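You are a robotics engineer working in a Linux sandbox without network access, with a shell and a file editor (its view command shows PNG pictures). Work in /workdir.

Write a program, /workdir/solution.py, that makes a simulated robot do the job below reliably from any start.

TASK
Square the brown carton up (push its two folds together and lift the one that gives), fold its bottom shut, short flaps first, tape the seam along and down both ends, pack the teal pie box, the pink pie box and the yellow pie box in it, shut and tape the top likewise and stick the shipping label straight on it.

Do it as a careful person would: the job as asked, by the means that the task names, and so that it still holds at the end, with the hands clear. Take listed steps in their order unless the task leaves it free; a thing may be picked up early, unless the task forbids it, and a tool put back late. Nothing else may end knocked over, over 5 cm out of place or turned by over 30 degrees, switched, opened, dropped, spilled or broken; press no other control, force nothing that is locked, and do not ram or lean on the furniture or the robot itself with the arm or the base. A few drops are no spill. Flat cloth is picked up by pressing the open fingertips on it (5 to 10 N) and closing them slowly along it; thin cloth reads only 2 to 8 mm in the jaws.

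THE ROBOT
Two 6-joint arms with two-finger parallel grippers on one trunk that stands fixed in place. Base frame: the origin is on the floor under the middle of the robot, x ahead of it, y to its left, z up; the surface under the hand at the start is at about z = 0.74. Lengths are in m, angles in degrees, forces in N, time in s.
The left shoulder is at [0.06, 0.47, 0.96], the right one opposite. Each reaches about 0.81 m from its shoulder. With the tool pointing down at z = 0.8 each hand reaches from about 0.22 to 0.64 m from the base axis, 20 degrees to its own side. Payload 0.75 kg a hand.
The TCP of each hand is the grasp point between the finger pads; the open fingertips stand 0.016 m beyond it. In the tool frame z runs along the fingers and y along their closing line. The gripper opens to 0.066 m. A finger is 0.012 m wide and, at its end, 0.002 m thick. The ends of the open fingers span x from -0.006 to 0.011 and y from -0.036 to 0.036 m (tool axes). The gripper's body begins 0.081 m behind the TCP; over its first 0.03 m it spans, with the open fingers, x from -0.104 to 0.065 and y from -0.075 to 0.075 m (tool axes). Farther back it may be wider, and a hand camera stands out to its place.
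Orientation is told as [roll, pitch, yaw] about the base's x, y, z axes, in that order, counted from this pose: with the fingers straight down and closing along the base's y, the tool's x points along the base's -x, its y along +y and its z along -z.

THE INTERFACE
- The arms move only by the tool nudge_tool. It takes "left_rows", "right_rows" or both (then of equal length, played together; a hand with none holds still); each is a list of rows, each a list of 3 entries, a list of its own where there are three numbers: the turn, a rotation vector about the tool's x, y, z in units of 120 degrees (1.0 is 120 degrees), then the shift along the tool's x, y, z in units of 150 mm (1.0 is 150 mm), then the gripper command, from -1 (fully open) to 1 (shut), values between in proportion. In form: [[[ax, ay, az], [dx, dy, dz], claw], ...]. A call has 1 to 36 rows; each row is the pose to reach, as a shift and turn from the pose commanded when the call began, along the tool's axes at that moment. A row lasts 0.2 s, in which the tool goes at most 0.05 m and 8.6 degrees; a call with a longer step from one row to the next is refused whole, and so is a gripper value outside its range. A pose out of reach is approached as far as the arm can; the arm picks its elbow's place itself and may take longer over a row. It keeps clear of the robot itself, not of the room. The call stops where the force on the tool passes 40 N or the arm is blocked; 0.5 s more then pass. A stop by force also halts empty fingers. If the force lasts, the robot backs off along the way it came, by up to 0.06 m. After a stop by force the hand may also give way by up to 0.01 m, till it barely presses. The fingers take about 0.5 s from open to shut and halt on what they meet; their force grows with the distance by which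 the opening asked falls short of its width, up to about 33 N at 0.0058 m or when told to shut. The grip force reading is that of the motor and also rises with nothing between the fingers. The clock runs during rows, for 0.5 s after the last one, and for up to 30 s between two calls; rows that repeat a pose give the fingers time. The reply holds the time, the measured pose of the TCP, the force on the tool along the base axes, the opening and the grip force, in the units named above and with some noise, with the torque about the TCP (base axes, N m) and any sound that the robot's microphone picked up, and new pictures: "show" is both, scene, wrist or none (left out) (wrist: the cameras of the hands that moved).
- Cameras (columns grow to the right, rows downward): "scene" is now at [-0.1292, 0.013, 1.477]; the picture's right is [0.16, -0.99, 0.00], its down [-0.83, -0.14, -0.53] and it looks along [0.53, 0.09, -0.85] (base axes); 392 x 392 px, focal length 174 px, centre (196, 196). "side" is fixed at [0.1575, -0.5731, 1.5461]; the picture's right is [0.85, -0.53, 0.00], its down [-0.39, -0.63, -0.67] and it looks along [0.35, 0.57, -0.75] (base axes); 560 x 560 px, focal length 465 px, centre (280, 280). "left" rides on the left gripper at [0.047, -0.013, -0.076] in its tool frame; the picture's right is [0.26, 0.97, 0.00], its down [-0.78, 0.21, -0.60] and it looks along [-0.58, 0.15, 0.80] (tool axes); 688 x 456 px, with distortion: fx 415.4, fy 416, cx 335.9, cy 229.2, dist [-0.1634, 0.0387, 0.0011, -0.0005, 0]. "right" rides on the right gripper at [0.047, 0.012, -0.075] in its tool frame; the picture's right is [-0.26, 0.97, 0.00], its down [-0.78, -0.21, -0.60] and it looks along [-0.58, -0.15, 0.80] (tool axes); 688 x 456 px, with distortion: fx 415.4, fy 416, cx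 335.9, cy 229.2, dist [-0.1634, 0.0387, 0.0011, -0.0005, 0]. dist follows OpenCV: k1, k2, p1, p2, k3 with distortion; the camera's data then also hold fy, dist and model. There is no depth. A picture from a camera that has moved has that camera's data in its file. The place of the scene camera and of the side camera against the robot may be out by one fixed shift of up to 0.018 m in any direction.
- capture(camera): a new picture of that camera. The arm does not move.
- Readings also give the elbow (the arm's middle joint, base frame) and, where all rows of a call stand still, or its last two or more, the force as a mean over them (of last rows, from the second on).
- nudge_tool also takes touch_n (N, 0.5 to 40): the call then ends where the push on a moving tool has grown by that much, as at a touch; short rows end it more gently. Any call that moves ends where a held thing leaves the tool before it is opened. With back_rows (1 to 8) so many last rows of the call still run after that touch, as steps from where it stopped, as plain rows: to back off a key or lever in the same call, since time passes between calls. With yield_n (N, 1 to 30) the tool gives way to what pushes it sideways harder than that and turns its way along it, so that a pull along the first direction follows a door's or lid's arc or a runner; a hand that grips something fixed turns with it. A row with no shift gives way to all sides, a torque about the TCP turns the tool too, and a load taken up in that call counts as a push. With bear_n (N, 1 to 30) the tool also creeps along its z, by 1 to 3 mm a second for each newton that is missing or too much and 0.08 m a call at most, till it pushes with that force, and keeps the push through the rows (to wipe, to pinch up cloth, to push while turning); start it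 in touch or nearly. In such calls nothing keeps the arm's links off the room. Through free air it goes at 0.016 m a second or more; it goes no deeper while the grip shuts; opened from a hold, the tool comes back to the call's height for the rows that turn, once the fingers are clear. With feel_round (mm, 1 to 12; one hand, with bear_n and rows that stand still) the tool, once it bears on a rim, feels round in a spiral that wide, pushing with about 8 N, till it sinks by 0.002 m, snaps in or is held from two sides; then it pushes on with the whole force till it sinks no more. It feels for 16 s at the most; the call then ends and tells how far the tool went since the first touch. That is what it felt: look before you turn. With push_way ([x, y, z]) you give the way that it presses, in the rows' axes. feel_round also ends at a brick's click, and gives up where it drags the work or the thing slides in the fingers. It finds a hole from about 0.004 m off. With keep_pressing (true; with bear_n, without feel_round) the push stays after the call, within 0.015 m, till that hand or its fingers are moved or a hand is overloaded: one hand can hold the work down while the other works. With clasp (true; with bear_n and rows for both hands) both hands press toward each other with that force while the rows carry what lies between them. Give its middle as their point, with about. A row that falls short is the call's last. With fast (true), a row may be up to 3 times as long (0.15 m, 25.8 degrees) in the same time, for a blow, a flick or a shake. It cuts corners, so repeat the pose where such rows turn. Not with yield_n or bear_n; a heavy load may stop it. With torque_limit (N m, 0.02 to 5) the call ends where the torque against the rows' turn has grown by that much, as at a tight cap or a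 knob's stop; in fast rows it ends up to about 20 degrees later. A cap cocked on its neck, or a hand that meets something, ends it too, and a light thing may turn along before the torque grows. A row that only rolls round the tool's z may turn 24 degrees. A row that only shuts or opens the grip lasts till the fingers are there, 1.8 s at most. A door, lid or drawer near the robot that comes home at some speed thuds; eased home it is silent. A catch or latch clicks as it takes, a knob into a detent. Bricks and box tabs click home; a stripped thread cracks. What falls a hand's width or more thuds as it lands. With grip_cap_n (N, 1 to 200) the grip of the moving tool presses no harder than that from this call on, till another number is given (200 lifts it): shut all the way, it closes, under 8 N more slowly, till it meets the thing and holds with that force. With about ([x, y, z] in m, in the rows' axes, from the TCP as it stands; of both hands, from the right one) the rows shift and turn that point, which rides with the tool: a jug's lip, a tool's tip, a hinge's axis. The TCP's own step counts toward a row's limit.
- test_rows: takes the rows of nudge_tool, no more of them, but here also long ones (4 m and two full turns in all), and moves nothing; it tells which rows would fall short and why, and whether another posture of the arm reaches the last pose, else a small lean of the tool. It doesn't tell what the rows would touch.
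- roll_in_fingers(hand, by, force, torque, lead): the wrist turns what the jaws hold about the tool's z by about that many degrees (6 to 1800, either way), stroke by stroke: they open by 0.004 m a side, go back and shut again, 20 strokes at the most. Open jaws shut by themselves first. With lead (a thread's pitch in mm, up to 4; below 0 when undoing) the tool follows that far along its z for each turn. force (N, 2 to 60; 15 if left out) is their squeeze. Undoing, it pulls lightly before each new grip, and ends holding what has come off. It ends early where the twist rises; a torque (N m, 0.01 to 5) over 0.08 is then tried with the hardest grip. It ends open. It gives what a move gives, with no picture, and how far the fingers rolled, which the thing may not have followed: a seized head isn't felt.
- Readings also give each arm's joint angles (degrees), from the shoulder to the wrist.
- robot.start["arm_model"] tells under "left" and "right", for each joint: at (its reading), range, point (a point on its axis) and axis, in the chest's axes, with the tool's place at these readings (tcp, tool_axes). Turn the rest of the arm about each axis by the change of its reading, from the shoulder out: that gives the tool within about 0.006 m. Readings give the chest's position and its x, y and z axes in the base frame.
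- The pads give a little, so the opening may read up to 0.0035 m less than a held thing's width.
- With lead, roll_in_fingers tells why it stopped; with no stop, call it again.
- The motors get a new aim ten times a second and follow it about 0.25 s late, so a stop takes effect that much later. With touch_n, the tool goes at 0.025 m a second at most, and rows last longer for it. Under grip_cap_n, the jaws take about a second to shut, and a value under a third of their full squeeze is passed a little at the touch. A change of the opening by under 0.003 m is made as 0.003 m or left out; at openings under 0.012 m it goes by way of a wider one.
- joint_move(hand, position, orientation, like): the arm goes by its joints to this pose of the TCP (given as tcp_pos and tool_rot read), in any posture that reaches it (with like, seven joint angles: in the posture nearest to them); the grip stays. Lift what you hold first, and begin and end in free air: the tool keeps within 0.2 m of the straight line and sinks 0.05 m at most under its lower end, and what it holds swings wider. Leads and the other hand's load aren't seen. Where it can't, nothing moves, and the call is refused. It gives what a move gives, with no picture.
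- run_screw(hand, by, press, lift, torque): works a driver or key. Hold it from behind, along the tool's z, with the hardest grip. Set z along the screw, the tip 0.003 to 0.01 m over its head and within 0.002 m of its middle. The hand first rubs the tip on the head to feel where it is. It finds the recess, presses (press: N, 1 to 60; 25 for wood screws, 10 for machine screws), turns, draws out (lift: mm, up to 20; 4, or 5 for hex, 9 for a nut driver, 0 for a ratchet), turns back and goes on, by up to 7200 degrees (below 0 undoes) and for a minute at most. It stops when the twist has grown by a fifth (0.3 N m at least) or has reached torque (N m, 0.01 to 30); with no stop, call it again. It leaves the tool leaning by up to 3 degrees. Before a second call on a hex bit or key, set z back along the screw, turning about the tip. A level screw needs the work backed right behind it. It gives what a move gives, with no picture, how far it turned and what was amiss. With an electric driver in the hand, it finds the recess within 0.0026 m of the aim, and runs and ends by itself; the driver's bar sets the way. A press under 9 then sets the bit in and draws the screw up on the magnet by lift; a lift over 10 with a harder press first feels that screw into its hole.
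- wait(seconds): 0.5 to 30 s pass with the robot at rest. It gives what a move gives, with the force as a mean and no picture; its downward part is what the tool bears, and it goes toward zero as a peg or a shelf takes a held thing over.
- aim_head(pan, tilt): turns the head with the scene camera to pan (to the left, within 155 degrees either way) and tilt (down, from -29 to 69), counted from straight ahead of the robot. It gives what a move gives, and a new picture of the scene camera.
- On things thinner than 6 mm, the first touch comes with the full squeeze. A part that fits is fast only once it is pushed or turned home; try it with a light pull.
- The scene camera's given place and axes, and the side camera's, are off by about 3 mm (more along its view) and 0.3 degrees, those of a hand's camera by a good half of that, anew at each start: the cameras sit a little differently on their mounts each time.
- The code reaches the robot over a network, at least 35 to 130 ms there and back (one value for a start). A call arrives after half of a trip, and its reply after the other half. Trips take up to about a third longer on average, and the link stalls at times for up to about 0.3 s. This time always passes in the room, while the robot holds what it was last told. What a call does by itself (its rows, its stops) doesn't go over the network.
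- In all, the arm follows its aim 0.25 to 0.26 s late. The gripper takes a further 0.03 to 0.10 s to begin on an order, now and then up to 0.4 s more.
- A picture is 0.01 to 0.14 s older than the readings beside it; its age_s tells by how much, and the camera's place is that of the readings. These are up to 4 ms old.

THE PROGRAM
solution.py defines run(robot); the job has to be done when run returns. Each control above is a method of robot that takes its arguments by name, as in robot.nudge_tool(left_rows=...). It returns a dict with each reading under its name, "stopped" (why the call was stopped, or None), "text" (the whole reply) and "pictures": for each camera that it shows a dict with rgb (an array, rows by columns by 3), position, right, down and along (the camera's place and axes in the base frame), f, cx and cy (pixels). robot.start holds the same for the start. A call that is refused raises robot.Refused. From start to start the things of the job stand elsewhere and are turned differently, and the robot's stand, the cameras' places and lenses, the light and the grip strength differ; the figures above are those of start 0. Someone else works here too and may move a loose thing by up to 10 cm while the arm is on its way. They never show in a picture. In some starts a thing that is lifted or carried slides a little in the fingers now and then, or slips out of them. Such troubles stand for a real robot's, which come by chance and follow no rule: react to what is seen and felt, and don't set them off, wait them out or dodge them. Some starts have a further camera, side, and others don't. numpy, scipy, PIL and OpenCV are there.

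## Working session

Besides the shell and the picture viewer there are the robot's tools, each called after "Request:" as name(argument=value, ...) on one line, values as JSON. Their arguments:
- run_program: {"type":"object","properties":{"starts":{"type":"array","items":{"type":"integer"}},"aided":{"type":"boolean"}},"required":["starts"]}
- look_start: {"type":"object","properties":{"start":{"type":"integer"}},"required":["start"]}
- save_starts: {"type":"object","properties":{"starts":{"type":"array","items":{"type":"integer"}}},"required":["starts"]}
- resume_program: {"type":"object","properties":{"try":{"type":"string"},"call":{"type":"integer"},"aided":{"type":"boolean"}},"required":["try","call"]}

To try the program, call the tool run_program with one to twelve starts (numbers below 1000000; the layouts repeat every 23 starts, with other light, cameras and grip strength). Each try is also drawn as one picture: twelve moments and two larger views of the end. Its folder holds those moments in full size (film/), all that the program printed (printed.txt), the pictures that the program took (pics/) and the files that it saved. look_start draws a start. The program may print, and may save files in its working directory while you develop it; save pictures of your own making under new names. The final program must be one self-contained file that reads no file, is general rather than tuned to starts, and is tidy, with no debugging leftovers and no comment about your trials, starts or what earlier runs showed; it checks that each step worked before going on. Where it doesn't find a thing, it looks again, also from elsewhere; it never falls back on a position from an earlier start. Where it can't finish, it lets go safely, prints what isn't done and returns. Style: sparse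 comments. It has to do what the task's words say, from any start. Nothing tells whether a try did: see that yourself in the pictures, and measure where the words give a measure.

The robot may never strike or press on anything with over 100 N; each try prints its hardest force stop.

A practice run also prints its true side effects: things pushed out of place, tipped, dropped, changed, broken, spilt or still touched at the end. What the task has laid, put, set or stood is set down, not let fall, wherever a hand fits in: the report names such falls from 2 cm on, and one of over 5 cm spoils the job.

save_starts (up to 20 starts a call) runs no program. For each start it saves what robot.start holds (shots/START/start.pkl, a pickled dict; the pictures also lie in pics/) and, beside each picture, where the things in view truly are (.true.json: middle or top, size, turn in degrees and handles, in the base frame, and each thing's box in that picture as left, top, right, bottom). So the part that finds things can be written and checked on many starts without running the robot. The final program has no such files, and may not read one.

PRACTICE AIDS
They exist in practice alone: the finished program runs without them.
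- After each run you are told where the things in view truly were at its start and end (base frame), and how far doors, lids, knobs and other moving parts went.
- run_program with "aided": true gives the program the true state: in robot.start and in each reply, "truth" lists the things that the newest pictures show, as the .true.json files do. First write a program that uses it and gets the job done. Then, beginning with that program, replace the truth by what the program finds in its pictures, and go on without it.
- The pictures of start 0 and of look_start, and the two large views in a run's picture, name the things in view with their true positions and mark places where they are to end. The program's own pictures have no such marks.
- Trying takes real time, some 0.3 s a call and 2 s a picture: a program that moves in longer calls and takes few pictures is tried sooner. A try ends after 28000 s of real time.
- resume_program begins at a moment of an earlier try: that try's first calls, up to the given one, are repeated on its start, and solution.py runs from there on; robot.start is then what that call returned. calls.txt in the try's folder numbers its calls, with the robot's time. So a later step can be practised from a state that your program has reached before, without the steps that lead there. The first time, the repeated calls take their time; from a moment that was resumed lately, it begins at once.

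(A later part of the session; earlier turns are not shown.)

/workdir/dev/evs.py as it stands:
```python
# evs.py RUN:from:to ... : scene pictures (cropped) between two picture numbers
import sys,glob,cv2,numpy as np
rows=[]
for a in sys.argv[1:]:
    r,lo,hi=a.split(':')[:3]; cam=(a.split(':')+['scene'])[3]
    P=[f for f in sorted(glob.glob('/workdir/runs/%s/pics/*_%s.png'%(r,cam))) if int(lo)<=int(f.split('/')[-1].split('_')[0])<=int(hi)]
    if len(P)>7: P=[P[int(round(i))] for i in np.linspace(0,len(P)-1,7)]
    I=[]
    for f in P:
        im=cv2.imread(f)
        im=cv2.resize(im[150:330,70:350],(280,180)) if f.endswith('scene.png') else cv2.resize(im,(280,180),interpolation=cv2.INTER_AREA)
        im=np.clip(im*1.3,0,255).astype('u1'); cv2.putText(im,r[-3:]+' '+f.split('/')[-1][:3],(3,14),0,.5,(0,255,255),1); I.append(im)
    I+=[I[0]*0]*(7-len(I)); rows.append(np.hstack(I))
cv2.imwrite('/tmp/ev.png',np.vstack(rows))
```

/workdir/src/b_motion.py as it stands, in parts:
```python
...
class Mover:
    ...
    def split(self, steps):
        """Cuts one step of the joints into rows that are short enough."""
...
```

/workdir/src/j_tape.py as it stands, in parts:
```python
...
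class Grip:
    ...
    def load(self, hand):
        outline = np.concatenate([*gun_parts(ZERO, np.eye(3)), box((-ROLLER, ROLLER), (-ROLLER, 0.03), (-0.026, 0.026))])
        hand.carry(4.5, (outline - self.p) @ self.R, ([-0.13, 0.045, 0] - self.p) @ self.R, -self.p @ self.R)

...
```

Request:
run_program(starts=[138,139,140,141,142,143,144,145,146,147])

```text
start 138: the program ran to its end; ended at 1218 s after 712 calls; force stops 0; side effects: none; picture: runs/124_start138/film.png
truly, at the start (base frame, m): brown carton middle [0.454, -0.076, 0.742], turned -101.0 degrees; pie box middle [0.452, 0.135, 0.762], turned 7.0 degrees; brown carton inside top [0.41, -0.068, 0.818], turned -101.0 degrees; pie box middle [0.441, 0.214, 0.762], turned 7.0 degrees; pie box middle [0.431, 0.294, 0.762], turned 7.0 degrees; shipping label middle [0.629, 0.208, 0.815], turned -119.0 degrees; brown carton front bottom flap middle [0.367, -0.06, 0.742], turned to 0.0 degrees (shut 90.0, open 0.0); brown carton left bottom flap middle [0.376, -0.031, 0.748], turned to 0.0 degrees (shut 90.0, open 0.0); brown carton back bottom flap middle [0.339, -0.208, 0.751], turned to 0.0 degrees (shut 90.0, open 0.0); order tray middle [0.441, 0.214, 0.745], turned -83.0 degrees; brown carton left wall middle [0.46, -0.047, 0.748], turned to 2.0 degrees (shut 90.0, open 0.0); brown carton back wall middle [0.427, -0.224, 0.751], turned to 178.0 degrees (shut 90.0, open 0.0); brown carton left top flap middle [0.543, -0.062, 0.748], turned to 0.0 degrees (shut 90.0, open 0.0); label feeder middle [0.652, 0.196, 0.777], turned -119.0 degrees; brown carton front top flap middle [0.542, -0.093, 0.742], turned to 0.0 degrees (shut 90.0, open 0.0); brown carton back top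 flap middle [0.514, -0.24, 0.751], turned to 0.0 degrees (shut 90.0, open 0.0)
truly, at the end (base frame, m): brown carton middle [0.36, -0.181, 0.792], turned 150.0 degrees; pie box middle [0.457, -0.155, 0.765], turned 60.0 degrees; brown carton inside top [0.398, -0.114, 0.748], turned 150.0 degrees; shipping label middle [0.414, -0.079, 0.845], turned -119.0 degrees; red tape gun middle [0.534, -0.5, 0.773], turned 24.0 degrees; tool tray middle [0.534, -0.495, 0.745], turned -66.0 degrees; brown carton front top flap middle [0.379, -0.148, 0.843], turned to 90.2 degrees (shut 90.0, open 0.0); brown carton left top flap middle [0.454, -0.148, 0.839], turned to 90.0 degrees (shut 90.0, open 0.0); order tray middle [0.441, 0.214, 0.745], turned -83.0 degrees; brown carton left wall middle [0.488, -0.165, 0.792], turned to 87.4 degrees (shut 90.0, open 0.0); brown carton right top flap middle [0.336, -0.078, 0.839], turned to 90.0 degrees (shut 90.0, open 0.0); brown carton back top flap middle [0.411, -0.078, 0.843], turned to 90.3 degrees (shut 90.0, open 0.0)
truly, parts that move: brown carton front bottom flap turns from 90 (shut) to 0 (open) degrees: 0 at the start, -1.8 to 90.3 on the way, 90 at the end; brown carton left bottom flap turns from 90 (shut) to 0 (open) degrees: 0 at the start, 0 to 124.2 on the way, 89.7 at the end; brown carton back bottom flap turns from 90 (shut) to 0 (open) degrees: 0 at the start, -2 to 90.3 on the way, 90 at the end; brown carton left wall turns from 90 (shut) to 0 (open) degrees: 2 at the start, 2 to 125 on the way, 87.4 at the end; brown carton back wall turns from 90 (shut) to 0 (open) degrees: 178 at the start, 55 to 178 on the way, 92.6 at the end; brown carton left top flap turns from 90 (shut) to 0 (open) degrees: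 0 at the start, 0 to 126.7 on the way, 90 at the end; brown carton front top flap turns from 90 (shut) to 0 (open) degrees: 0 at the start, -50.6 to 90.3 on the way, 90.2 at the end; brown carton back top flap turns from 90 (shut) to 0 (open) degrees: 0 at the start, -1.1 to 90.3 on the way, 90.3 at the end
The carton is packed, taped and labelled.

start 139: the program ran to its end; ended at 1193 s after 720 calls; force stops 0; side effects: none; picture: runs/124_start139/film.png
truly, at the start (base frame, m): brown carton middle [0.462, -0.149, 0.742], turned -88.0 degrees; pie box middle [0.403, 0.121, 0.762], turned -16.0 degrees; brown carton inside top [0.418, -0.151, 0.818], turned -88.0 degrees; pie box middle [0.425, 0.198, 0.762], turned -16.0 degrees; pie box middle [0.447, 0.275, 0.762], turned -16.0 degrees; shipping label middle [0.663, 0.134, 0.815], turned -123.0 degrees; brown carton left bottom flap middle [0.376, -0.122, 0.748], turned to 0.0 degrees (shut 90.0, open 0.0); brown carton front bottom flap middle [0.373, -0.152, 0.742], turned to 0.0 degrees (shut 90.0, open 0.0); brown carton left wall middle [0.461, -0.119, 0.748], turned to 2.0 degrees (shut 90.0, open 0.0); order tray middle [0.425, 0.198, 0.745], turned -106.0 degrees; brown carton back bottom flap middle [0.38, -0.302, 0.751], turned to 0.0 degrees (shut 90.0, open 0.0); brown carton left top flap middle [0.546, -0.115, 0.748], turned to 0.0 degrees (shut 90.0, open 0.0); brown carton back wall middle [0.469, -0.298, 0.751], turned to 178.0 degrees (shut 90.0, open 0.0); brown carton right bottom flap middle [0.385, -0.332, 0.744], turned to -0.0 degrees (shut 90.0, open 0.0); brown carton front top flap middle [0.551, -0.145, 0.742], turned to 0.0 degrees (shut 90.0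, open 0.0); brown carton right wall middle [0.47, -0.329, 0.744], turned to 2.0 degrees (shut 90.0, open 0.0)
truly, at the end (base frame, m): brown carton middle [0.362, -0.18, 0.792], turned 150.0 degrees; pie box middle [0.462, -0.15, 0.765], turned -123.0 degrees; brown carton inside top [0.401, -0.113, 0.748], turned 150.0 degrees; pie box middle [0.333, -0.073, 0.765], turned -116.0 degrees; pie box middle [0.395, -0.115, 0.762], turned -120.0 degrees; shipping label middle [0.418, -0.079, 0.845], turned -120.0 degrees; red tape gun middle [0.549, -0.495, 0.773], turned 10.0 degrees; brown carton front top flap middle [0.381, -0.147, 0.843], turned to 90.2 degrees (shut 90.0, open 0.0); tool tray middle [0.546, -0.497, 0.745], turned -80.0 degrees; brown carton left top flap middle [0.456, -0.148, 0.839], turned to 90.0 degrees (shut 90.0, open 0.0); order tray middle [0.425, 0.198, 0.745], turned -106.0 degrees; brown carton left wall middle [0.49, -0.165, 0.792], turned to 87.4 degrees (shut 90.0, open 0.0); brown carton right top flap middle [0.339, -0.076, 0.839], turned to 90.0 degrees (shut 90.0, open 0.0); brown carton back top flap middle [0.414, -0.077, 0.843], turned to 90.3 degrees (shut 90.0, open 0.0)
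truly, parts that move: brown carton left bottom flap turns from 90 (shut) to 0 (open) degrees: 0 at the start, 0 to 121.5 on the way, 89.7 at the end; brown carton front bottom flap turns from 90 (shut) to 0 (open) degrees: 0 at the start, -2.2 to 90.3 on the way, 90 at the end; brown carton left wall turns from 90 (shut) to 0 (open) degrees: 2 at the start, 2 to 125 on the way, 87.4 at the end; brown carton back bottom flap turns from 90 (shut) to 0 (open) degrees: 0 at the start, -3 to 90.3 on the way, 90 at the end; brown carton left top flap turns from 90 (shut) to 0 (open) degrees: 0 at the start, 0 to 124.3 on the way, 90 at the end; brown carton back wall turns from 90 (shut) to 0 (open) degrees: 178 at the start, 55 to 178 on the way, 92.6 at the end; brown carton right bottom flap turns from 90 (shut) to 0 (open) degrees: -0 at the start, -0 to 109.2 on the way, 89.7 at the end; brown carton front top flap turns from 90 (shut) to 0 (open) degrees: 0 at the start, -50.4 to 90.4 on the way, 90.2 at the end
The carton is packed, taped and labelled.

start 140: the program ran to its end; ended at 1297 s after 764 calls; force stops 0; side effects: none; picture: runs/124_start140/film.png
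truly, at the start (base frame, m): pie box middle [0.532, 0.221, 0.762], turned 88.0 degrees; brown carton inside top [0.47, -0.115, 0.818], turned -90.0 degrees; pie box middle [0.452, 0.223, 0.762], turned 88.0 degrees; pie box middle [0.372, 0.225, 0.762], turned 88.0 degrees; shipping label middle [0.67, 0.11, 0.815], turned -90.0 degrees; order tray middle [0.452, 0.223, 0.745], turned -2.0 degrees; brown carton left bottom flap middle [0.43, -0.085, 0.748], turned to 0.0 degrees (shut 90.0, open 0.0); brown carton front bottom flap middle [0.426, -0.115, 0.742], turned to 0.0 degrees (shut 90.0, open 0.0); brown carton back bottom flap middle [0.426, -0.265, 0.751], turned to 0.0 degrees (shut 90.0, open 0.0); brown carton left wall middle [0.515, -0.085, 0.748], turned to 2.0 degrees (shut 90.0, open 0.0); brown carton right bottom flap middle [0.43, -0.295, 0.744], turned to -0.0 degrees (shut 90.0, open 0.0); brown carton back wall middle [0.515, -0.265, 0.751], turned to 178.0 degrees (shut 90.0, open 0.0); brown carton right wall middle [0.515, -0.295, 0.744], turned to 2.0 degrees (shut 90.0, open 0.0); label feeder middle [0.696, 0.11, 0.777], turned -90.0 degrees; brown carton left top flap middle [0.6, -0.085, 0.748], turned to 0.0 degrees (shut 90.0, open 0.0); brown carton front top flap middle [0.604, -0.115, 0.742], turned to 0.0 degrees (shut 90.0, open 0.0)
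truly, at the end (base frame, m): brown carton middle [0.36, -0.187, 0.792], turned 150.0 degrees; pie box middle [0.457, -0.157, 0.765], turned 63.0 degrees; brown carton inside top [0.398, -0.121, 0.748], turned 150.0 degrees; pie box middle [0.329, -0.082, 0.765], turned 64.0 degrees; pie box middle [0.393, -0.121, 0.761], turned 60.0 degrees; shipping label middle [0.411, -0.086, 0.845], turned -120.0 degrees; red tape gun middle [0.548, -0.52, 0.773], turned 1.0 degrees; brown carton front top flap middle [0.379, -0.154, 0.843], turned to 90.2 degrees (shut 90.0, open 0.0); tool tray middle [0.55, -0.52, 0.745], turned -90.0 degrees; brown carton left top flap middle [0.454, -0.154, 0.839], turned to 90.0 degrees (shut 90.0, open 0.0); order tray middle [0.452, 0.223, 0.745], turned -2.0 degrees; brown carton left wall middle [0.488, -0.172, 0.792], turned to 87.4 degrees (shut 90.0, open 0.0); brown carton right top flap middle [0.336, -0.084, 0.839], turned to 90.0 degrees (shut 90.0, open 0.0); brown carton back top flap middle [0.411, -0.084, 0.843], turned to 90.3 degrees (shut 90.0, open 0.0)
truly, parts that move: brown carton left bottom flap turns from 90 (shut) to 0 (open) degrees: 0 at the start, 0 to 128.2 on the way, 89.7 at the end; brown carton front bottom flap turns from 90 (shut) to 0 (open) degrees: 0 at the start, -3.7 to 90.3 on the way, 90 at the end; brown carton back bottom flap turns from 90 (shut) to 0 (open) degrees: 0 at the start, -4.5 to 90.3 on the way, 90 at the end; brown carton left wall turns from 90 (shut) to 0 (open) degrees: 2 at the start, 2 to 125.3 on the way, 87.4 at the end; brown carton right bottom flap turns from 90 (shut) to 0 (open) degrees: -0 at the start, -0 to 109.3 on the way, 89.7 at the end; brown carton back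 wall turns from 90 (shut) to 0 (open) degrees: 178 at the start, 54.7 to 178 on the way, 92.6 at the end; brown carton right wall turns from 90 (shut) to 0 (open) degrees: 2 at the start, 2 to 125.3 on the way, 87.4 at the end; brown carton left top flap turns from 90 (shut) to 0 (open) degrees: 0 at the start, 0 to 127.4 on the way, 90 at the end
Trouble: a short flap is caught.
The carton is packed, taped and labelled.

start 141: the program ran to its end; ended at 1194 s after 706 calls; force stops 0; side effects: none; picture: runs/124_start141/film.png
truly, at the start (base frame, m): brown carton middle [0.476, -0.087, 0.742], turned -95.0 degrees; pie box middle [0.41, 0.128, 0.762], turned -12.0 degrees; brown carton inside top [0.432, -0.083, 0.818], turned -95.0 degrees; pie box middle [0.426, 0.206, 0.762], turned -12.0 degrees; pie box middle [0.443, 0.284, 0.762], turned -12.0 degrees; shipping label middle [0.652, 0.129, 0.815], turned -71.0 degrees; brown carton left bottom flap middle [0.394, -0.05, 0.748], turned to 0.0 degrees (shut 90.0, open 0.0); brown carton front bottom flap middle [0.388, -0.08, 0.742], turned to 0.0 degrees (shut 90.0, open 0.0); brown carton left wall middle [0.479, -0.057, 0.748], turned to 2.0 degrees (shut 90.0, open 0.0); brown carton back bottom flap middle [0.375, -0.229, 0.751], turned to 0.0 degrees (shut 90.0, open 0.0); order tray middle [0.426, 0.206, 0.745], turned -102.0 degrees; brown carton right bottom flap middle [0.377, -0.259, 0.744], turned to -0.0 degrees (shut 90.0, open 0.0); brown carton back wall middle [0.464, -0.236, 0.751], turned to 178.0 degrees (shut 90.0, open 0.0); brown carton left top flap middle [0.563, -0.064, 0.748], turned to 0.0 degrees (shut 90.0, open 0.0); brown carton front top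 flap middle [0.565, -0.094, 0.742], turned to 0.0 degrees (shut 90.0, open 0.0); brown carton right wall middle [0.461, -0.266, 0.744], turned to 2.0 degrees (shut 90.0, open 0.0)
truly, at the end (base frame, m): brown carton middle [0.36, -0.176, 0.792], turned 151.0 degrees; pie box middle [0.46, -0.144, 0.765], turned -121.0 degrees; brown carton inside top [0.397, -0.109, 0.748], turned 151.0 degrees; pie box middle [0.328, -0.07, 0.765], turned -115.0 degrees; pie box middle [0.392, -0.109, 0.762], turned -116.0 degrees; shipping label middle [0.41, -0.074, 0.845], turned -119.0 degrees; red tape gun middle [0.549, -0.497, 0.773], turned -9.0 degrees; brown carton front top flap middle [0.378, -0.143, 0.843], turned to 90.2 degrees (shut 90.0, open 0.0); tool tray middle [0.55, -0.493, 0.745], turned -99.0 degrees; brown carton left top flap middle [0.454, -0.142, 0.839], turned to 90.0 degrees (shut 90.0, open 0.0); order tray middle [0.426, 0.206, 0.745], turned -102.0 degrees; brown carton left wall middle [0.488, -0.159, 0.792], turned to 87.4 degrees (shut 90.0, open 0.0); brown carton right top flap middle [0.335, -0.073, 0.839], turned to 90.0 degrees (shut 90.0, open 0.0); brown carton back top flap middle [0.41, -0.072, 0.843], turned to 90.3 degrees (shut 90.0, open 0.0)
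truly, parts that move: brown carton left bottom flap turns from 90 (shut) to 0 (open) degrees: 0 at the start, 0 to 122.1 on the way, 89.7 at the end; brown carton front bottom flap turns from 90 (shut) to 0 (open) degrees: 0 at the start, -2.3 to 90.3 on the way, 90 at the end; brown carton left wall turns from 90 (shut) to 0 (open) degrees: 2 at the start, 2 to 124.1 on the way, 87.4 at the end; brown carton back bottom flap turns from 90 (shut) to 0 (open) degrees: 0 at the start, -2.4 to 90.3 on the way, 90 at the end; brown carton right bottom flap turns from 90 (shut) to 0 (open) degrees: -0 at the start, -0 to 107.5 on the way, 89.7 at the end; brown carton back wall turns from 90 (shut) to 0 (open) degrees: 178 at the start, 55.9 to 178 on the way, 92.6 at the end; brown carton left top flap turns from 90 (shut) to 0 (open) degrees: 0 at the start, 0 to 127.8 on the way, 90 at the end; brown carton front top flap turns from 90 (shut) to 0 (open) degrees: 0 at the start, -51 to 90.3 on the way, 90.2 at the end
The carton is packed, taped and labelled.

start 142: the program ran to its end; ended at 1225 s after 712 calls; force stops 0; side effects: none; picture: runs/124_start142/film.png
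truly, at the start (base frame, m): brown carton middle [0.461, -0.076, 0.742], turned -87.0 degrees; pie box middle [0.454, 0.265, 0.762], turned 175.0 degrees; brown carton inside top [0.417, -0.078, 0.818], turned -87.0 degrees; pie box middle [0.447, 0.185, 0.762], turned 175.0 degrees; pie box middle [0.441, 0.105, 0.762], turned 175.0 degrees; shipping label middle [0.625, 0.059, 0.815], turned -72.0 degrees; brown carton left bottom flap middle [0.375, -0.05, 0.748], turned to 0.0 degrees (shut 90.0, open 0.0); brown carton front bottom flap middle [0.373, -0.081, 0.742], turned to 0.0 degrees (shut 90.0, open 0.0); brown carton back bottom flap middle [0.381, -0.23, 0.751], turned to 0.0 degrees (shut 90.0, open 0.0); order tray middle [0.447, 0.185, 0.745], turned 85.0 degrees; brown carton left wall middle [0.459, -0.045, 0.748], turned to 2.0 degrees (shut 90.0, open 0.0); brown carton back wall middle [0.47, -0.225, 0.751], turned to 178.0 degrees (shut 90.0, open 0.0); brown carton left top flap middle [0.544, -0.04, 0.748], turned to 0.0 degrees (shut 90.0, open 0.0); brown carton front top flap middle [0.55, -0.07, 0.742], turned to 0.0 degrees (shut 90.0, open 0.0)
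truly, at the end (base frame, m): brown carton middle [0.355, -0.185, 0.792], turned 149.0 degrees; pie box middle [0.45, -0.16, 0.765], turned 58.0 degrees; brown carton inside top [0.394, -0.12, 0.748], turned 149.0 degrees; pie box middle [0.327, -0.079, 0.765], turned 63.0 degrees; pie box middle [0.393, -0.12, 0.762], turned 59.0 degrees; shipping label middle [0.411, -0.084, 0.845], turned -120.0 degrees; red tape gun middle [0.455, -0.512, 0.773], turned -22.0 degrees; tool tray middle [0.456, -0.508, 0.745], turned -110.0 degrees; brown carton front top flap middle [0.374, -0.153, 0.843], turned to 90.2 degrees (shut 90.0, open 0.0); brown carton left top flap middle [0.45, -0.155, 0.839], turned to 90.0 degrees (shut 90.0, open 0.0); brown carton left wall middle [0.483, -0.173, 0.792], turned to 87.4 degrees (shut 90.0, open 0.0); order tray middle [0.447, 0.185, 0.745], turned 85.0 degrees; brown carton back top flap middle [0.409, -0.083, 0.843], turned to 90.3 degrees (shut 90.0, open 0.0); brown carton right top flap middle [0.333, -0.081, 0.839], turned to 90.0 degrees (shut 90.0, open 0.0)
truly, parts that move: brown carton left bottom flap turns from 90 (shut) to 0 (open) degrees: 0 at the start, 0 to 118.9 on the way, 89.7 at the end; brown carton front bottom flap turns from 90 (shut) to 0 (open) degrees: 0 at the start, -1.6 to 90.3 on the way, 90 at the end; brown carton back bottom flap turns from 90 (shut) to 0 (open) degrees: 0 at the start, -7.1 to 90.3 on the way, 90 at the end; brown carton left wall turns from 90 (shut) to 0 (open) degrees: 2 at the start, 2 to 127 on the way, 87.4 at the end; brown carton back wall turns from 90 (shut) to 0 (open) degrees: 178 at the start, 53 to 178 on the way, 92.6 at the end; brown carton left top flap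 turns from 90 (shut) to 0 (open) degrees: 0 at the start, -9.9 to 125.8 on the way, 90 at the end; brown carton front top flap turns from 90 (shut) to 0 (open) degrees: 0 at the start, -50.3 to 90.3 on the way, 90.2 at the end; brown carton back top flap turns from 90 (shut) to 0 (open) degrees: 0 at the start, -11 to 90.3 on the way, 90.3 at the end
The carton is packed, taped and labelled.

start 143: the program ran to its end; ended at 1167 s after 697 calls; force stops 0; side effects: none; picture: runs/124_start143/film.png
truly, at the start (base frame, m): brown carton middle [0.471, -0.101, 0.742], turned -105.0 degrees; pie box middle [0.438, 0.197, 0.762], turned 1.0 degrees; brown carton inside top [0.427, -0.089, 0.818], turned -105.0 degrees; pie box middle [0.436, 0.277, 0.762], turned 1.0 degrees; pie box middle [0.435, 0.357, 0.762], turned 1.0 degrees; shipping label middle [0.654, 0.136, 0.815], turned -79.0 degrees; order tray middle [0.436, 0.277, 0.745], turned -89.0 degrees; brown carton left bottom flap middle [0.396, -0.05, 0.748], turned to 0.0 degrees (shut 90.0, open 0.0); brown carton front bottom flap middle [0.385, -0.078, 0.742], turned to 0.0 degrees (shut 90.0, open 0.0); brown carton back bottom flap middle [0.346, -0.223, 0.751], turned to 0.0 degrees (shut 90.0, open 0.0); brown carton left wall middle [0.478, -0.071, 0.748], turned to 2.0 degrees (shut 90.0, open 0.0); brown carton right bottom flap middle [0.342, -0.253, 0.744], turned to -0.0 degrees (shut 90.0, open 0.0); brown carton back wall middle [0.432, -0.245, 0.751], turned to 178.0 degrees (shut 90.0, open 0.0); brown carton right wall middle [0.425, -0.275, 0.744], turned to 2.0 degrees (shut 90.0, open 0.0); label feeder middle [0.68, 0.141, 0.777], turned -79.0 degrees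; brown carton left top flap middle [0.56, -0.093, 0.748], turned to 0.0 degrees (shut 90.0, open 0.0)
truly, at the end (base frame, m): brown carton middle [0.356, -0.18, 0.792], turned 148.0 degrees; pie box middle [0.453, -0.16, 0.765], turned 56.0 degrees; brown carton inside top [0.396, -0.115, 0.748], turned 148.0 degrees; pie box middle [0.334, -0.074, 0.765], turned 62.0 degrees; pie box middle [0.394, -0.116, 0.762], turned -121.0 degrees; shipping label middle [0.411, -0.08, 0.845], turned -122.0 degrees; red tape gun middle [0.52, -0.487, 0.773], turned -12.0 degrees; tool tray middle [0.518, -0.482, 0.745], turned -101.0 degrees; brown carton front top flap middle [0.376, -0.148, 0.843], turned to 90.2 degrees (shut 90.0, open 0.0); order tray middle [0.436, 0.277, 0.745], turned -89.0 degrees; brown carton left top flap middle [0.451, -0.15, 0.839], turned to 90.0 degrees (shut 90.0, open 0.0); brown carton left wall middle [0.485, -0.169, 0.792], turned to 87.4 degrees (shut 90.0, open 0.0); brown carton back top flap middle [0.411, -0.079, 0.843], turned to 90.3 degrees (shut 90.0, open 0.0); brown carton right top flap middle [0.336, -0.076, 0.839], turned to 90.0 degrees (shut 90.0, open 0.0)
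truly, parts that move: brown carton left bottom flap turns from 90 (shut) to 0 (open) degrees: 0 at the start, 0 to 122.2 on the way, 89.7 at the end; brown carton front bottom flap turns from 90 (shut) to 0 (open) degrees: 0 at the start, -2.4 to 90.3 on the way, 90 at the end; brown carton back bottom flap turns from 90 (shut) to 0 (open) degrees: 0 at the start, -4.6 to 90.3 on the way, 90 at the end; brown carton left wall turns from 90 (shut) to 0 (open) degrees: 2 at the start, 2 to 124.2 on the way, 87.4 at the end; brown carton right bottom flap turns from 90 (shut) to 0 (open) degrees: -0 at the start, -0 to 105.4 on the way, 89.7 at the end; brown carton back wall turns from 90 (shut) to 0 (open) degrees: 178 at the start, 55.8 to 178 on the way, 92.6 at the end; brown carton right wall turns from 90 (shut) to 0 (open) degrees: 2 at the start, 2 to 124.2 on the way, 87.4 at the end; brown carton left top flap turns from 90 (shut) to 0 (open) degrees: 0 at the start, 0 to 127 on the way, 90 at the end
The carton is packed, taped and labelled.

start 144: the program ran to its end; ended at 1179 s after 727 calls; force stops 0; side effects: none; picture: runs/124_start144/film.png
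truly, at the start (base frame, m): brown carton middle [0.451, -0.12, 0.742], turned -81.0 degrees; pie box middle [0.379, 0.225, 0.762], turned -95.0 degrees; brown carton inside top [0.407, -0.127, 0.818], turned -81.0 degrees; pie box middle [0.459, 0.218, 0.762], turned -95.0 degrees; pie box middle [0.538, 0.211, 0.762], turned -95.0 degrees; shipping label middle [0.663, 0.181, 0.815], turned -102.0 degrees; brown carton left bottom flap middle [0.363, -0.103, 0.748], turned to 0.0 degrees (shut 90.0, open 0.0); brown carton front bottom flap middle [0.364, -0.134, 0.742], turned to 0.0 degrees (shut 90.0, open 0.0); brown carton left wall middle [0.447, -0.09, 0.748], turned to 2.0 degrees (shut 90.0, open 0.0); brown carton back bottom flap middle [0.387, -0.282, 0.751], turned to 0.0 degrees (shut 90.0, open 0.0); brown carton back wall middle [0.475, -0.268, 0.751], turned to 178.0 degrees (shut 90.0, open 0.0); brown carton left top flap middle [0.53, -0.077, 0.748], turned to 0.0 degrees (shut 90.0, open 0.0); brown carton front top flap middle [0.539, -0.106, 0.742], turned to 0.0 degrees (shut 90.0, open 0.0); brown carton back top flap middle [0.563, -0.254, 0.751], turned to 0.0 degrees (shut 90.0, open 0.0); order tray middle [0.459, 0.218, 0.745], turned 175.0 degrees; leaflet middle [0.808, -0.157, 0.873], turned -96.0 degrees
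truly, at the end (base frame, m): brown carton middle [0.35, -0.182, 0.792], turned 150.0 degrees; pie box middle [0.449, -0.156, 0.765], turned -124.0 degrees; brown carton inside top [0.389, -0.116, 0.748], turned 150.0 degrees; pie box middle [0.321, -0.076, 0.765], turned -117.0 degrees; pie box middle [0.386, -0.117, 0.762], turned -121.0 degrees; shipping label middle [0.406, -0.083, 0.845], turned -120.0 degrees; red tape gun middle [0.534, -0.52, 0.773], turned -12.0 degrees; brown carton front top flap middle [0.369, -0.149, 0.843], turned to 90.2 degrees (shut 90.0, open 0.0); tool tray middle [0.534, -0.515, 0.745], turned -100.0 degrees; brown carton left top flap middle [0.444, -0.15, 0.839], turned to 90.0 degrees (shut 90.0, open 0.0); order tray middle [0.459, 0.218, 0.745], turned 175.0 degrees; brown carton left wall middle [0.478, -0.168, 0.792], turned to 87.4 degrees (shut 90.0, open 0.0); brown carton back top flap middle [0.403, -0.079, 0.843], turned to 90.3 degrees (shut 90.0, open 0.0); brown carton right top flap middle [0.328, -0.078, 0.839], turned to 90.0 degrees (shut 90.0, open 0.0)
truly, parts that move: brown carton left bottom flap turns from 90 (shut) to 0 (open) degrees: 0 at the start, 0 to 127.6 on the way, 89.7 at the end; brown carton front bottom flap turns from 90 (shut) to 0 (open) degrees: 0 at the start, -4.4 to 90.3 on the way, 90 at the end; brown carton left wall turns from 90 (shut) to 0 (open) degrees: 2 at the start, 2 to 125.5 on the way, 87.4 at the end; brown carton back bottom flap turns from 90 (shut) to 0 (open) degrees: 0 at the start, -2.5 to 90.3 on the way, 90 at the end; brown carton back wall turns from 90 (shut) to 0 (open) degrees: 178 at the start, 54.5 to 178 on the way, 92.6 at the end; brown carton left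 top flap turns from 90 (shut) to 0 (open) degrees: 0 at the start, 0 to 125.1 on the way, 90 at the end; brown carton front top flap turns from 90 (shut) to 0 (open) degrees: 0 at the start, -50.8 to 90.3 on the way, 90.2 at the end; brown carton back top flap turns from 90 (shut) to 0 (open) degrees: 0 at the start, -2.4 to 90.3 on the way, 90.3 at the end
The carton is packed, taped and labelled.

start 145: the program ran to its end; ended at 1163 s after 711 calls; force stops 0; side effects: none; picture: runs/124_start145/film.png
truly, at the start (base frame, m): brown carton middle [0.441, -0.059, 0.742], turned -82.0 degrees; pie box middle [0.406, 0.134, 0.762], turned -4.0 degrees; brown carton inside top [0.397, -0.065, 0.818], turned -82.0 degrees; pie box middle [0.412, 0.213, 0.762], turned -4.0 degrees; pie box middle [0.418, 0.293, 0.762], turned -4.0 degrees; shipping label middle [0.645, 0.194, 0.815], turned -70.0 degrees; order tray middle [0.412, 0.213, 0.745], turned -94.0 degrees; brown carton left bottom flap middle [0.353, -0.041, 0.748], turned to 0.0 degrees (shut 90.0, open 0.0); brown carton front bottom flap middle [0.353, -0.072, 0.742], turned to 0.0 degrees (shut 90.0, open 0.0); brown carton left wall middle [0.437, -0.029, 0.748], turned to 2.0 degrees (shut 90.0, open 0.0); label feeder middle [0.669, 0.203, 0.777], turned -70.0 degrees; brown carton back bottom flap middle [0.375, -0.22, 0.751], turned to 0.0 degrees (shut 90.0, open 0.0); brown carton left top flap middle [0.521, -0.017, 0.748], turned to 0.0 degrees (shut 90.0, open 0.0); brown carton right bottom flap middle [0.383, -0.249, 0.744], turned to -0.0 degrees (shut 90.0, open 0.0); brown carton back wall middle [0.463, -0.208, 0.751], turned to 178.0 degrees (shut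 90.0, open 0.0); brown carton front top flap middle [0.529, -0.046, 0.742], turned to 0.0 degrees (shut 90.0, open 0.0)
truly, at the end (base frame, m): brown carton middle [0.357, -0.181, 0.792], turned 151.0 degrees; pie box middle [0.458, -0.149, 0.765], turned -119.0 degrees; brown carton inside top [0.394, -0.114, 0.748], turned 151.0 degrees; pie box middle [0.324, -0.078, 0.765], turned -115.0 degrees; pie box middle [0.39, -0.117, 0.762], turned -117.0 degrees; shipping label middle [0.407, -0.078, 0.845], turned -119.0 degrees; red tape gun middle [0.495, -0.51, 0.773], turned -21.0 degrees; tool tray middle [0.485, -0.503, 0.745], turned -111.0 degrees; brown carton front top flap middle [0.375, -0.148, 0.843], turned to 90.2 degrees (shut 90.0, open 0.0); brown carton left top flap middle [0.45, -0.147, 0.839], turned to 90.0 degrees (shut 90.0, open 0.0); order tray middle [0.412, 0.213, 0.745], turned -94.0 degrees; brown carton left wall middle [0.485, -0.164, 0.792], turned to 87.4 degrees (shut 90.0, open 0.0); brown carton right top flap middle [0.332, -0.078, 0.839], turned to 90.0 degrees (shut 90.0, open 0.0); brown carton back top flap middle [0.407, -0.077, 0.843], turned to 90.3 degrees (shut 90.0, open 0.0)
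truly, parts that move: brown carton left bottom flap turns from 90 (shut) to 0 (open) degrees: 0 at the start, 0 to 123.6 on the way, 89.7 at the end; brown carton front bottom flap turns from 90 (shut) to 0 (open) degrees: 0 at the start, -1.8 to 90.3 on the way, 90 at the end; brown carton left wall turns from 90 (shut) to 0 (open) degrees: 2 at the start, 2 to 124.7 on the way, 87.4 at the end; brown carton back bottom flap turns from 90 (shut) to 0 (open) degrees: 0 at the start, -3.4 to 90.3 on the way, 90 at the end; brown carton left top flap turns from 90 (shut) to 0 (open) degrees: 0 at the start, 0 to 126.5 on the way, 90 at the end; brown carton right bottom flap turns from 90 (shut) to 0 (open) degrees: -0 at the start, -0 to 107 on the way, 89.7 at the end; brown carton back wall turns from 90 (shut) to 0 (open) degrees: 178 at the start, 55.3 to 178 on the way, 92.6 at the end; brown carton front top flap turns from 90 (shut) to 0 (open) degrees: 0 at the start, -50.3 to 90.3 on the way, 90.2 at the end
The carton is packed, taped and labelled.

start 146: the program ran to its end; ended at 1205 s after 720 calls; force stops 0; side effects: none; picture: runs/124_start146/film.png
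truly, at the start (base frame, m): brown carton middle [0.363, -0.083, 0.742], turned -91.0 degrees; pie box middle [0.367, 0.152, 0.762], turned -21.0 degrees; brown carton inside top [0.319, -0.083, 0.818], turned -91.0 degrees; pie box middle [0.395, 0.227, 0.762], turned -21.0 degrees; pie box middle [0.424, 0.301, 0.762], turned -21.0 degrees; shipping label middle [0.597, 0.147, 0.815], turned -99.0 degrees; brown carton left wall middle [0.364, -0.053, 0.748], turned to 2.0 degrees (shut 90.0, open 0.0); brown carton left bottom flap middle [0.279, -0.052, 0.748], turned to 0.0 degrees (shut 90.0, open 0.0); order tray middle [0.395, 0.227, 0.745], turned -111.0 degrees; brown carton front bottom flap middle [0.275, -0.082, 0.742], turned to 0.0 degrees (shut 90.0, open 0.0); brown carton left top flap middle [0.449, -0.054, 0.748], turned to 0.0 degrees (shut 90.0, open 0.0); brown carton front top flap middle [0.452, -0.084, 0.742], turned to 0.0 degrees (shut 90.0, open 0.0); brown carton back wall middle [0.362, -0.233, 0.751], turned to 178.0 degrees (shut 90.0, open 0.0); brown carton back bottom flap middle [0.273, -0.232, 0.751], turned to 0.0 degrees (shut 90.0, open 0.0); brown carton back top flap middle [0.451, -0.234, 0.751], turned to 0.0 degrees (shut 90.0, open 0.0); label feeder middle [0.622, 0.142, 0.777], turned -99.0 degrees
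truly, at the end (base frame, m): brown carton middle [0.357, -0.178, 0.792], turned 151.0 degrees; pie box middle [0.456, -0.147, 0.765], turned -117.0 degrees; brown carton inside top [0.394, -0.111, 0.748], turned 151.0 degrees; pie box middle [0.326, -0.078, 0.765], turned -122.0 degrees; pie box middle [0.391, -0.119, 0.762], turned -117.0 degrees; shipping label middle [0.407, -0.077, 0.845], turned -119.0 degrees; red tape gun middle [0.476, -0.483, 0.773], turned -15.0 degrees; tool tray middle [0.478, -0.478, 0.745], turned -104.0 degrees; brown carton front top flap middle [0.375, -0.145, 0.843], turned to 90.2 degrees (shut 90.0, open 0.0); brown carton left top flap middle [0.451, -0.144, 0.839], turned to 90.0 degrees (shut 90.0, open 0.0); order tray middle [0.395, 0.227, 0.745], turned -111.0 degrees; brown carton left wall middle [0.485, -0.161, 0.792], turned to 87.4 degrees (shut 90.0, open 0.0); brown carton right top flap middle [0.332, -0.075, 0.839], turned to 90.0 degrees (shut 90.0, open 0.0); brown carton back top flap middle [0.407, -0.074, 0.843], turned to 90.3 degrees (shut 90.0, open 0.0)
truly, parts that move: brown carton left wall turns from 90 (shut) to 0 (open) degrees: 2 at the start, 2 to 125.3 on the way, 87.4 at the end; brown carton left bottom flap turns from 90 (shut) to 0 (open) degrees: 0 at the start, 0 to 120.5 on the way, 89.7 at the end; brown carton front bottom flap turns from 90 (shut) to 0 (open) degrees: 0 at the start, -1.8 to 90.3 on the way, 90 at the end; brown carton left top flap turns from 90 (shut) to 0 (open) degrees: 0 at the start, 0 to 127 on the way, 90 at the end; brown carton front top flap turns from 90 (shut) to 0 (open) degrees: 0 at the start, -50.5 to 90.3 on the way, 90.2 at the end; brown carton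 back wall turns from 90 (shut) to 0 (open) degrees: 178 at the start, 54.7 to 178 on the way, 92.6 at the end; brown carton back bottom flap turns from 90 (shut) to 0 (open) degrees: 0 at the start, -2.1 to 90.3 on the way, 90 at the end; brown carton back top flap turns from 90 (shut) to 0 (open) degrees: 0 at the start, -2.3 to 90.3 on the way, 90.3 at the end
Trouble: the pink pie box has been moved.
The carton is packed, taped and labelled.

start 147: the program ran to its end; ended at 1184 s after 725 calls; force stops 0; side effects: none; picture: runs/124_start147/film.png
truly, at the start (base frame, m): brown carton middle [0.429, -0.1, 0.742], turned -103.0 degrees; pie box middle [0.448, 0.114, 0.762], turned -2.0 degrees; brown carton inside top [0.386, -0.09, 0.818], turned -103.0 degrees; pie box middle [0.451, 0.194, 0.762], turned -2.0 degrees; pie box middle [0.453, 0.274, 0.762], turned -2.0 degrees; shipping label middle [0.67, 0.162, 0.815], turned -119.0 degrees; brown carton front bottom flap middle [0.343, -0.08, 0.742], turned to 0.0 degrees (shut 90.0, open 0.0); brown carton left bottom flap middle [0.353, -0.052, 0.748], turned to 0.0 degrees (shut 90.0, open 0.0); brown carton back bottom flap middle [0.309, -0.226, 0.751], turned to 0.0 degrees (shut 90.0, open 0.0); brown carton left wall middle [0.436, -0.071, 0.748], turned to 2.0 degrees (shut 90.0, open 0.0); brown carton back wall middle [0.395, -0.246, 0.751], turned to 178.0 degrees (shut 90.0, open 0.0); brown carton right bottom flap middle [0.306, -0.257, 0.744], turned to -0.0 degrees (shut 90.0, open 0.0); brown carton right wall middle [0.389, -0.276, 0.744], turned to 2.0 degrees (shut 90.0, open 0.0); brown carton left top flap middle [0.519, -0.09, 0.748], turned to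 0.0 degrees (shut 90.0, open 0.0); brown carton front top flap middle [0.516, -0.12, 0.742], turned to 0.0 degrees (shut 90.0, open 0.0); order tray middle [0.451, 0.194, 0.745], turned -92.0 degrees
truly, at the end (base frame, m): brown carton middle [0.36, -0.178, 0.792], turned 151.0 degrees; pie box middle [0.458, -0.148, 0.765], turned -121.0 degrees; brown carton inside top [0.397, -0.111, 0.748], turned 151.0 degrees; pie box middle [0.327, -0.078, 0.765], turned -115.0 degrees; pie box middle [0.393, -0.115, 0.762], turned -117.0 degrees; shipping label middle [0.412, -0.076, 0.845], turned -118.0 degrees; red tape gun middle [0.524, -0.491, 0.773], turned -15.0 degrees; tool tray middle [0.528, -0.483, 0.745], turned -103.0 degrees; brown carton front top flap middle [0.379, -0.144, 0.843], turned to 90.2 degrees (shut 90.0, open 0.0); brown carton left top flap middle [0.454, -0.143, 0.839], turned to 90.0 degrees (shut 90.0, open 0.0); brown carton left wall middle [0.488, -0.16, 0.792], turned to 87.4 degrees (shut 90.0, open 0.0); order tray middle [0.451, 0.194, 0.745], turned -92.0 degrees; brown carton right top flap middle [0.335, -0.075, 0.839], turned to 90.0 degrees (shut 90.0, open 0.0); brown carton back top flap middle [0.41, -0.074, 0.843], turned to 90.3 degrees (shut 90.0, open 0.0)
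truly, parts that move: brown carton front bottom flap turns from 90 (shut) to 0 (open) degrees: 0 at the start, -2.2 to 90.3 on the way, 90 at the end; brown carton left bottom flap turns from 90 (shut) to 0 (open) degrees: 0 at the start, 0 to 122.5 on the way, 89.7 at the end; brown carton back bottom flap turns from 90 (shut) to 0 (open) degrees: 0 at the start, -3.8 to 90.3 on the way, 90 at the end; brown carton left wall turns from 90 (shut) to 0 (open) degrees: 2 at the start, 2 to 124.4 on the way, 87.4 at the end; brown carton back wall turns from 90 (shut) to 0 (open) degrees: 178 at the start, 55.6 to 178 on the way, 92.6 at the end; brown carton right bottom flap turns from 90 (shut) to 0 (open) degrees: -0 at the start, -0 to 104.2 on the way, 89.7 at the end; brown carton right wall turns from 90 (shut) to 0 (open) degrees: 2 at the start, 2 to 124.4 on the way, 87.4 at the end; brown carton left top flap turns from 90 (shut) to 0 (open) degrees: 0 at the start, 0 to 126.3 on the way, 90 at the end
Trouble: a short flap did not stay folded.
The carton is packed, taped and labelled.
```

```bash
cd /workdir && python3 dev/fin.py 124 && python3 dev/evs.py 124_start138:380:480 124_start138:480:600 124_start138:440:540:left 124_start138:440:540:right && ls runs/124_start138/film
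```

```text
00_0s.png
01_88s.png
02_187s.png
03_385s.png
04_516s.png
05_630s.png
06_784s.png
07_843s.png
08_896s.png
09_995s.png
10_1127s.png
11_1218s.png
```

View /tmp/m.png

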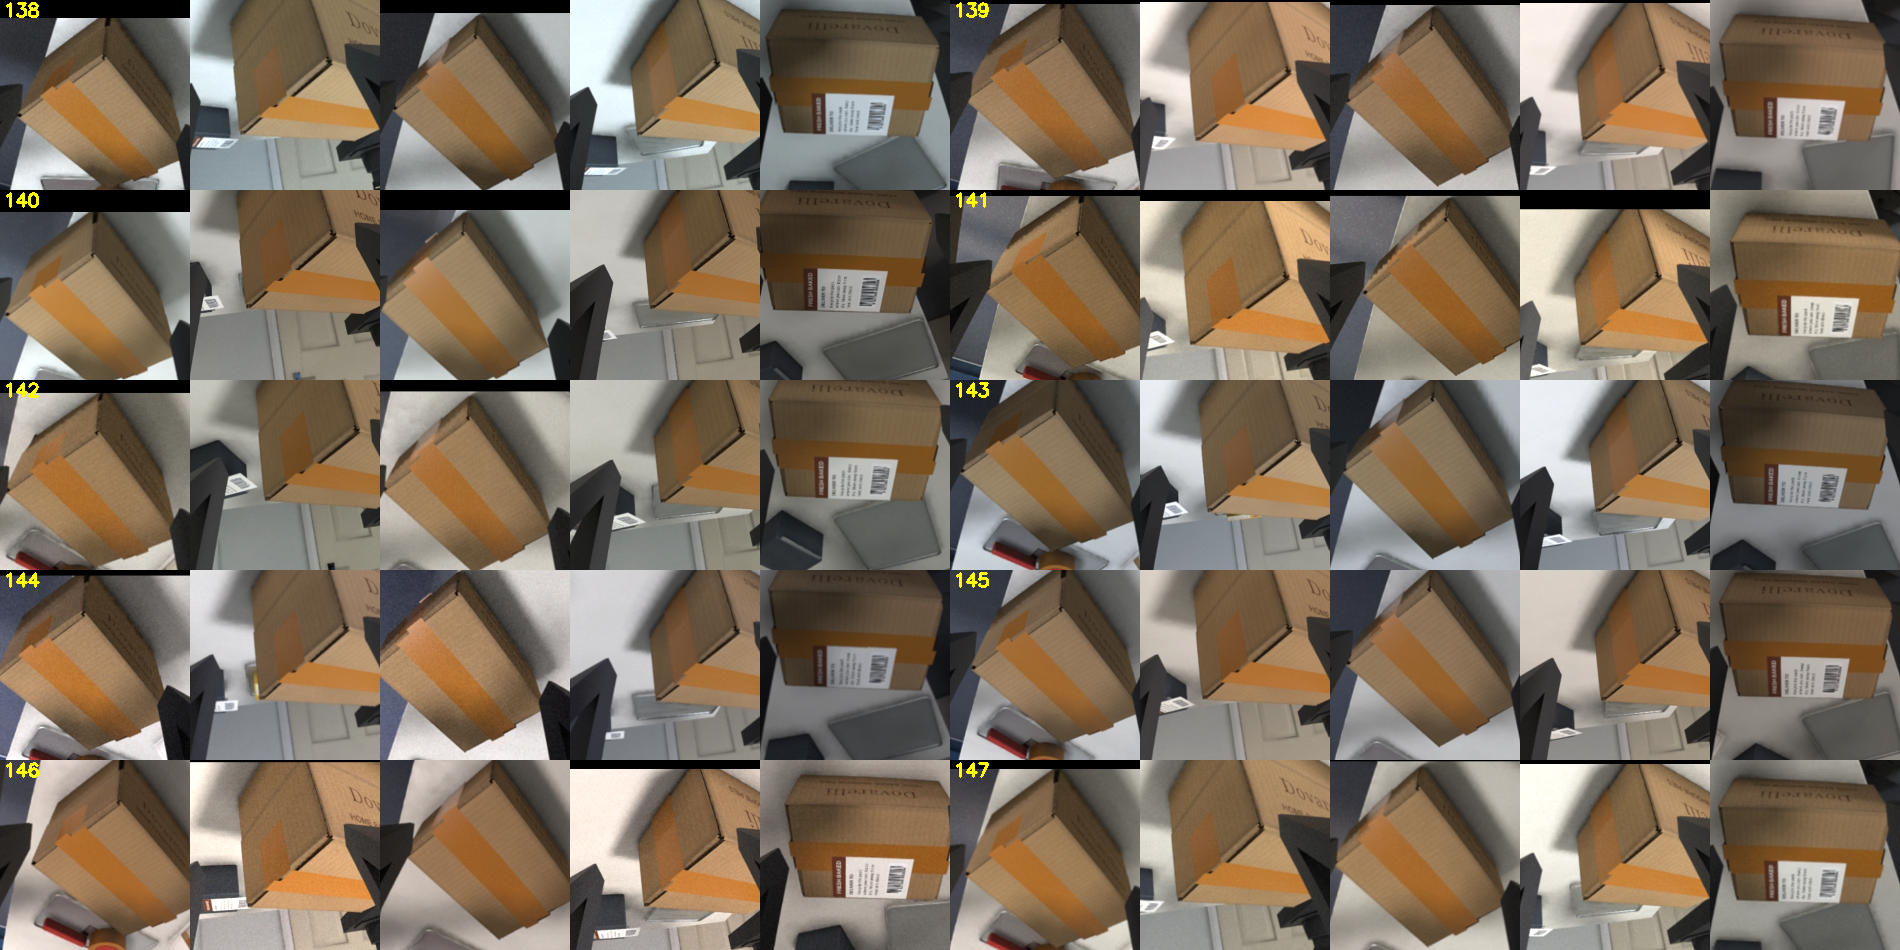

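View /tmp/ev.png

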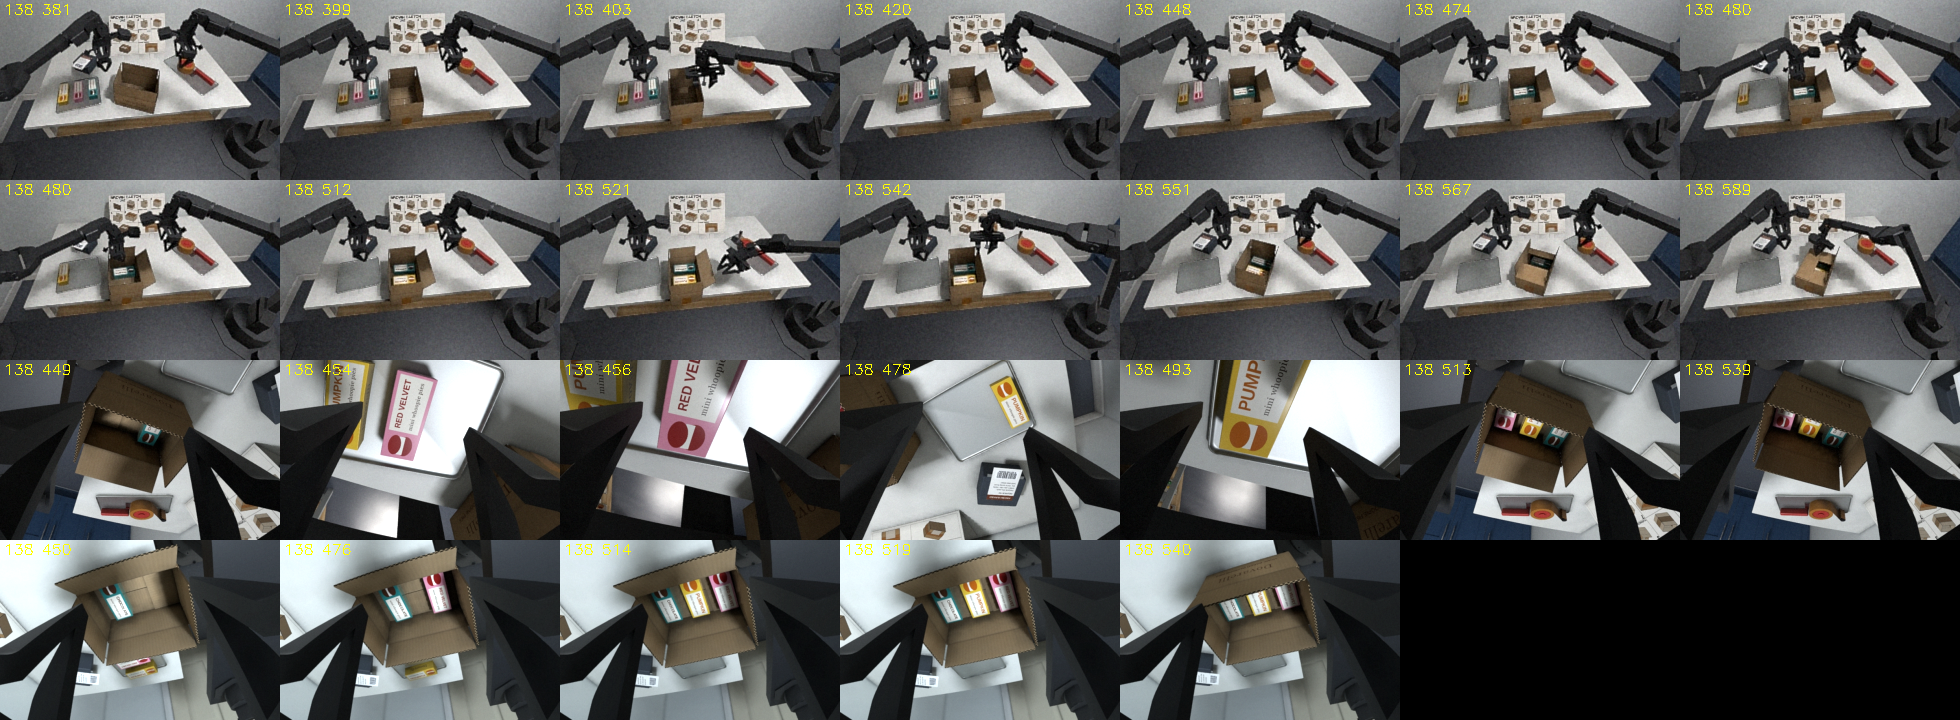

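```bash
cd /workdir && cat > dev/endw.py <<'E'
import sys,glob,json,cv2,numpy as np
def crop(f,p,half,S=330):
    j=json.load(open(f[:-3]+'json')); d=np.array(p)-j['position']; z=d@j['along']; F=j.get('f') or j['fx']
    x,y=(d@j['right'])/z,(d@j['down'])/z
    if 'dist' in j: r=x*x+y*y; s=1+j['dist'][0]*r+j['dist'][1]*r*r; x*=s;y*=s
    u,v=j['cx']+F*x,j['cy']+F*y; k=S/2/(F*half/z); im=cv2.imread(f)
    im=cv2.warpAffine(cv2.GaussianBlur(im,(0,0),.5),np.array([[k,0,S/2-k*u],[0,k,S/2-k*v]]),(S,S),flags=cv2.INTER_CUBIC).astype(float)
    im=np.clip(im*110/np.median(im[S//4:-S//4,S//4:-S//4]),0,255).astype('u1'); cv2.putText(im,f.split('start')[1].replace('/pics/',' ')[:-4],(3,16),0,.5,(0,255,255),1); return im
rows=[]
for s in sys.argv[1:]:
    d=glob.glob('/workdir/runs/%s'%s)[0]
    P=sorted(glob.glob(d+'/pics/*.png'),key=lambda f:int(f.split('/')[-1].split('_')[0])); N=[f.split('_')[-1][0:2] for f in P]
    J=lambda i:json.load(open(P[i][:-3]+'json'))
    T=[i for i in range(3,len(P)) if N[i-3:i+1]==['sc','le','ri','ri'] and J(i)['position'][1]>-.42 and J(i)['position'][2]<1.13 and J(i)['position'][0]>.5]
    zs=[J(i)['position'][2] for i in T]; b=[i for i,z in zip(T,zs) if z>min(zs)+.035][-1]; i=T[-1]; p=(.305,-.063,.80)
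    rows.append(np.hstack([crop(P[b-2],(.305,-.063,.87),.09),crop(P[i-2],p,.09),crop(P[i-3],p,.12),crop(P[i-1],p,.09),crop(P[-2],p,.09),crop(P[-3],p,.12)]))
cv2.imwrite('/tmp/a.png',np.vstack(rows))
E
python3 dev/endw.py 124_start140 124_start141 124_start144 124_start145
```

```text
(no output)
```

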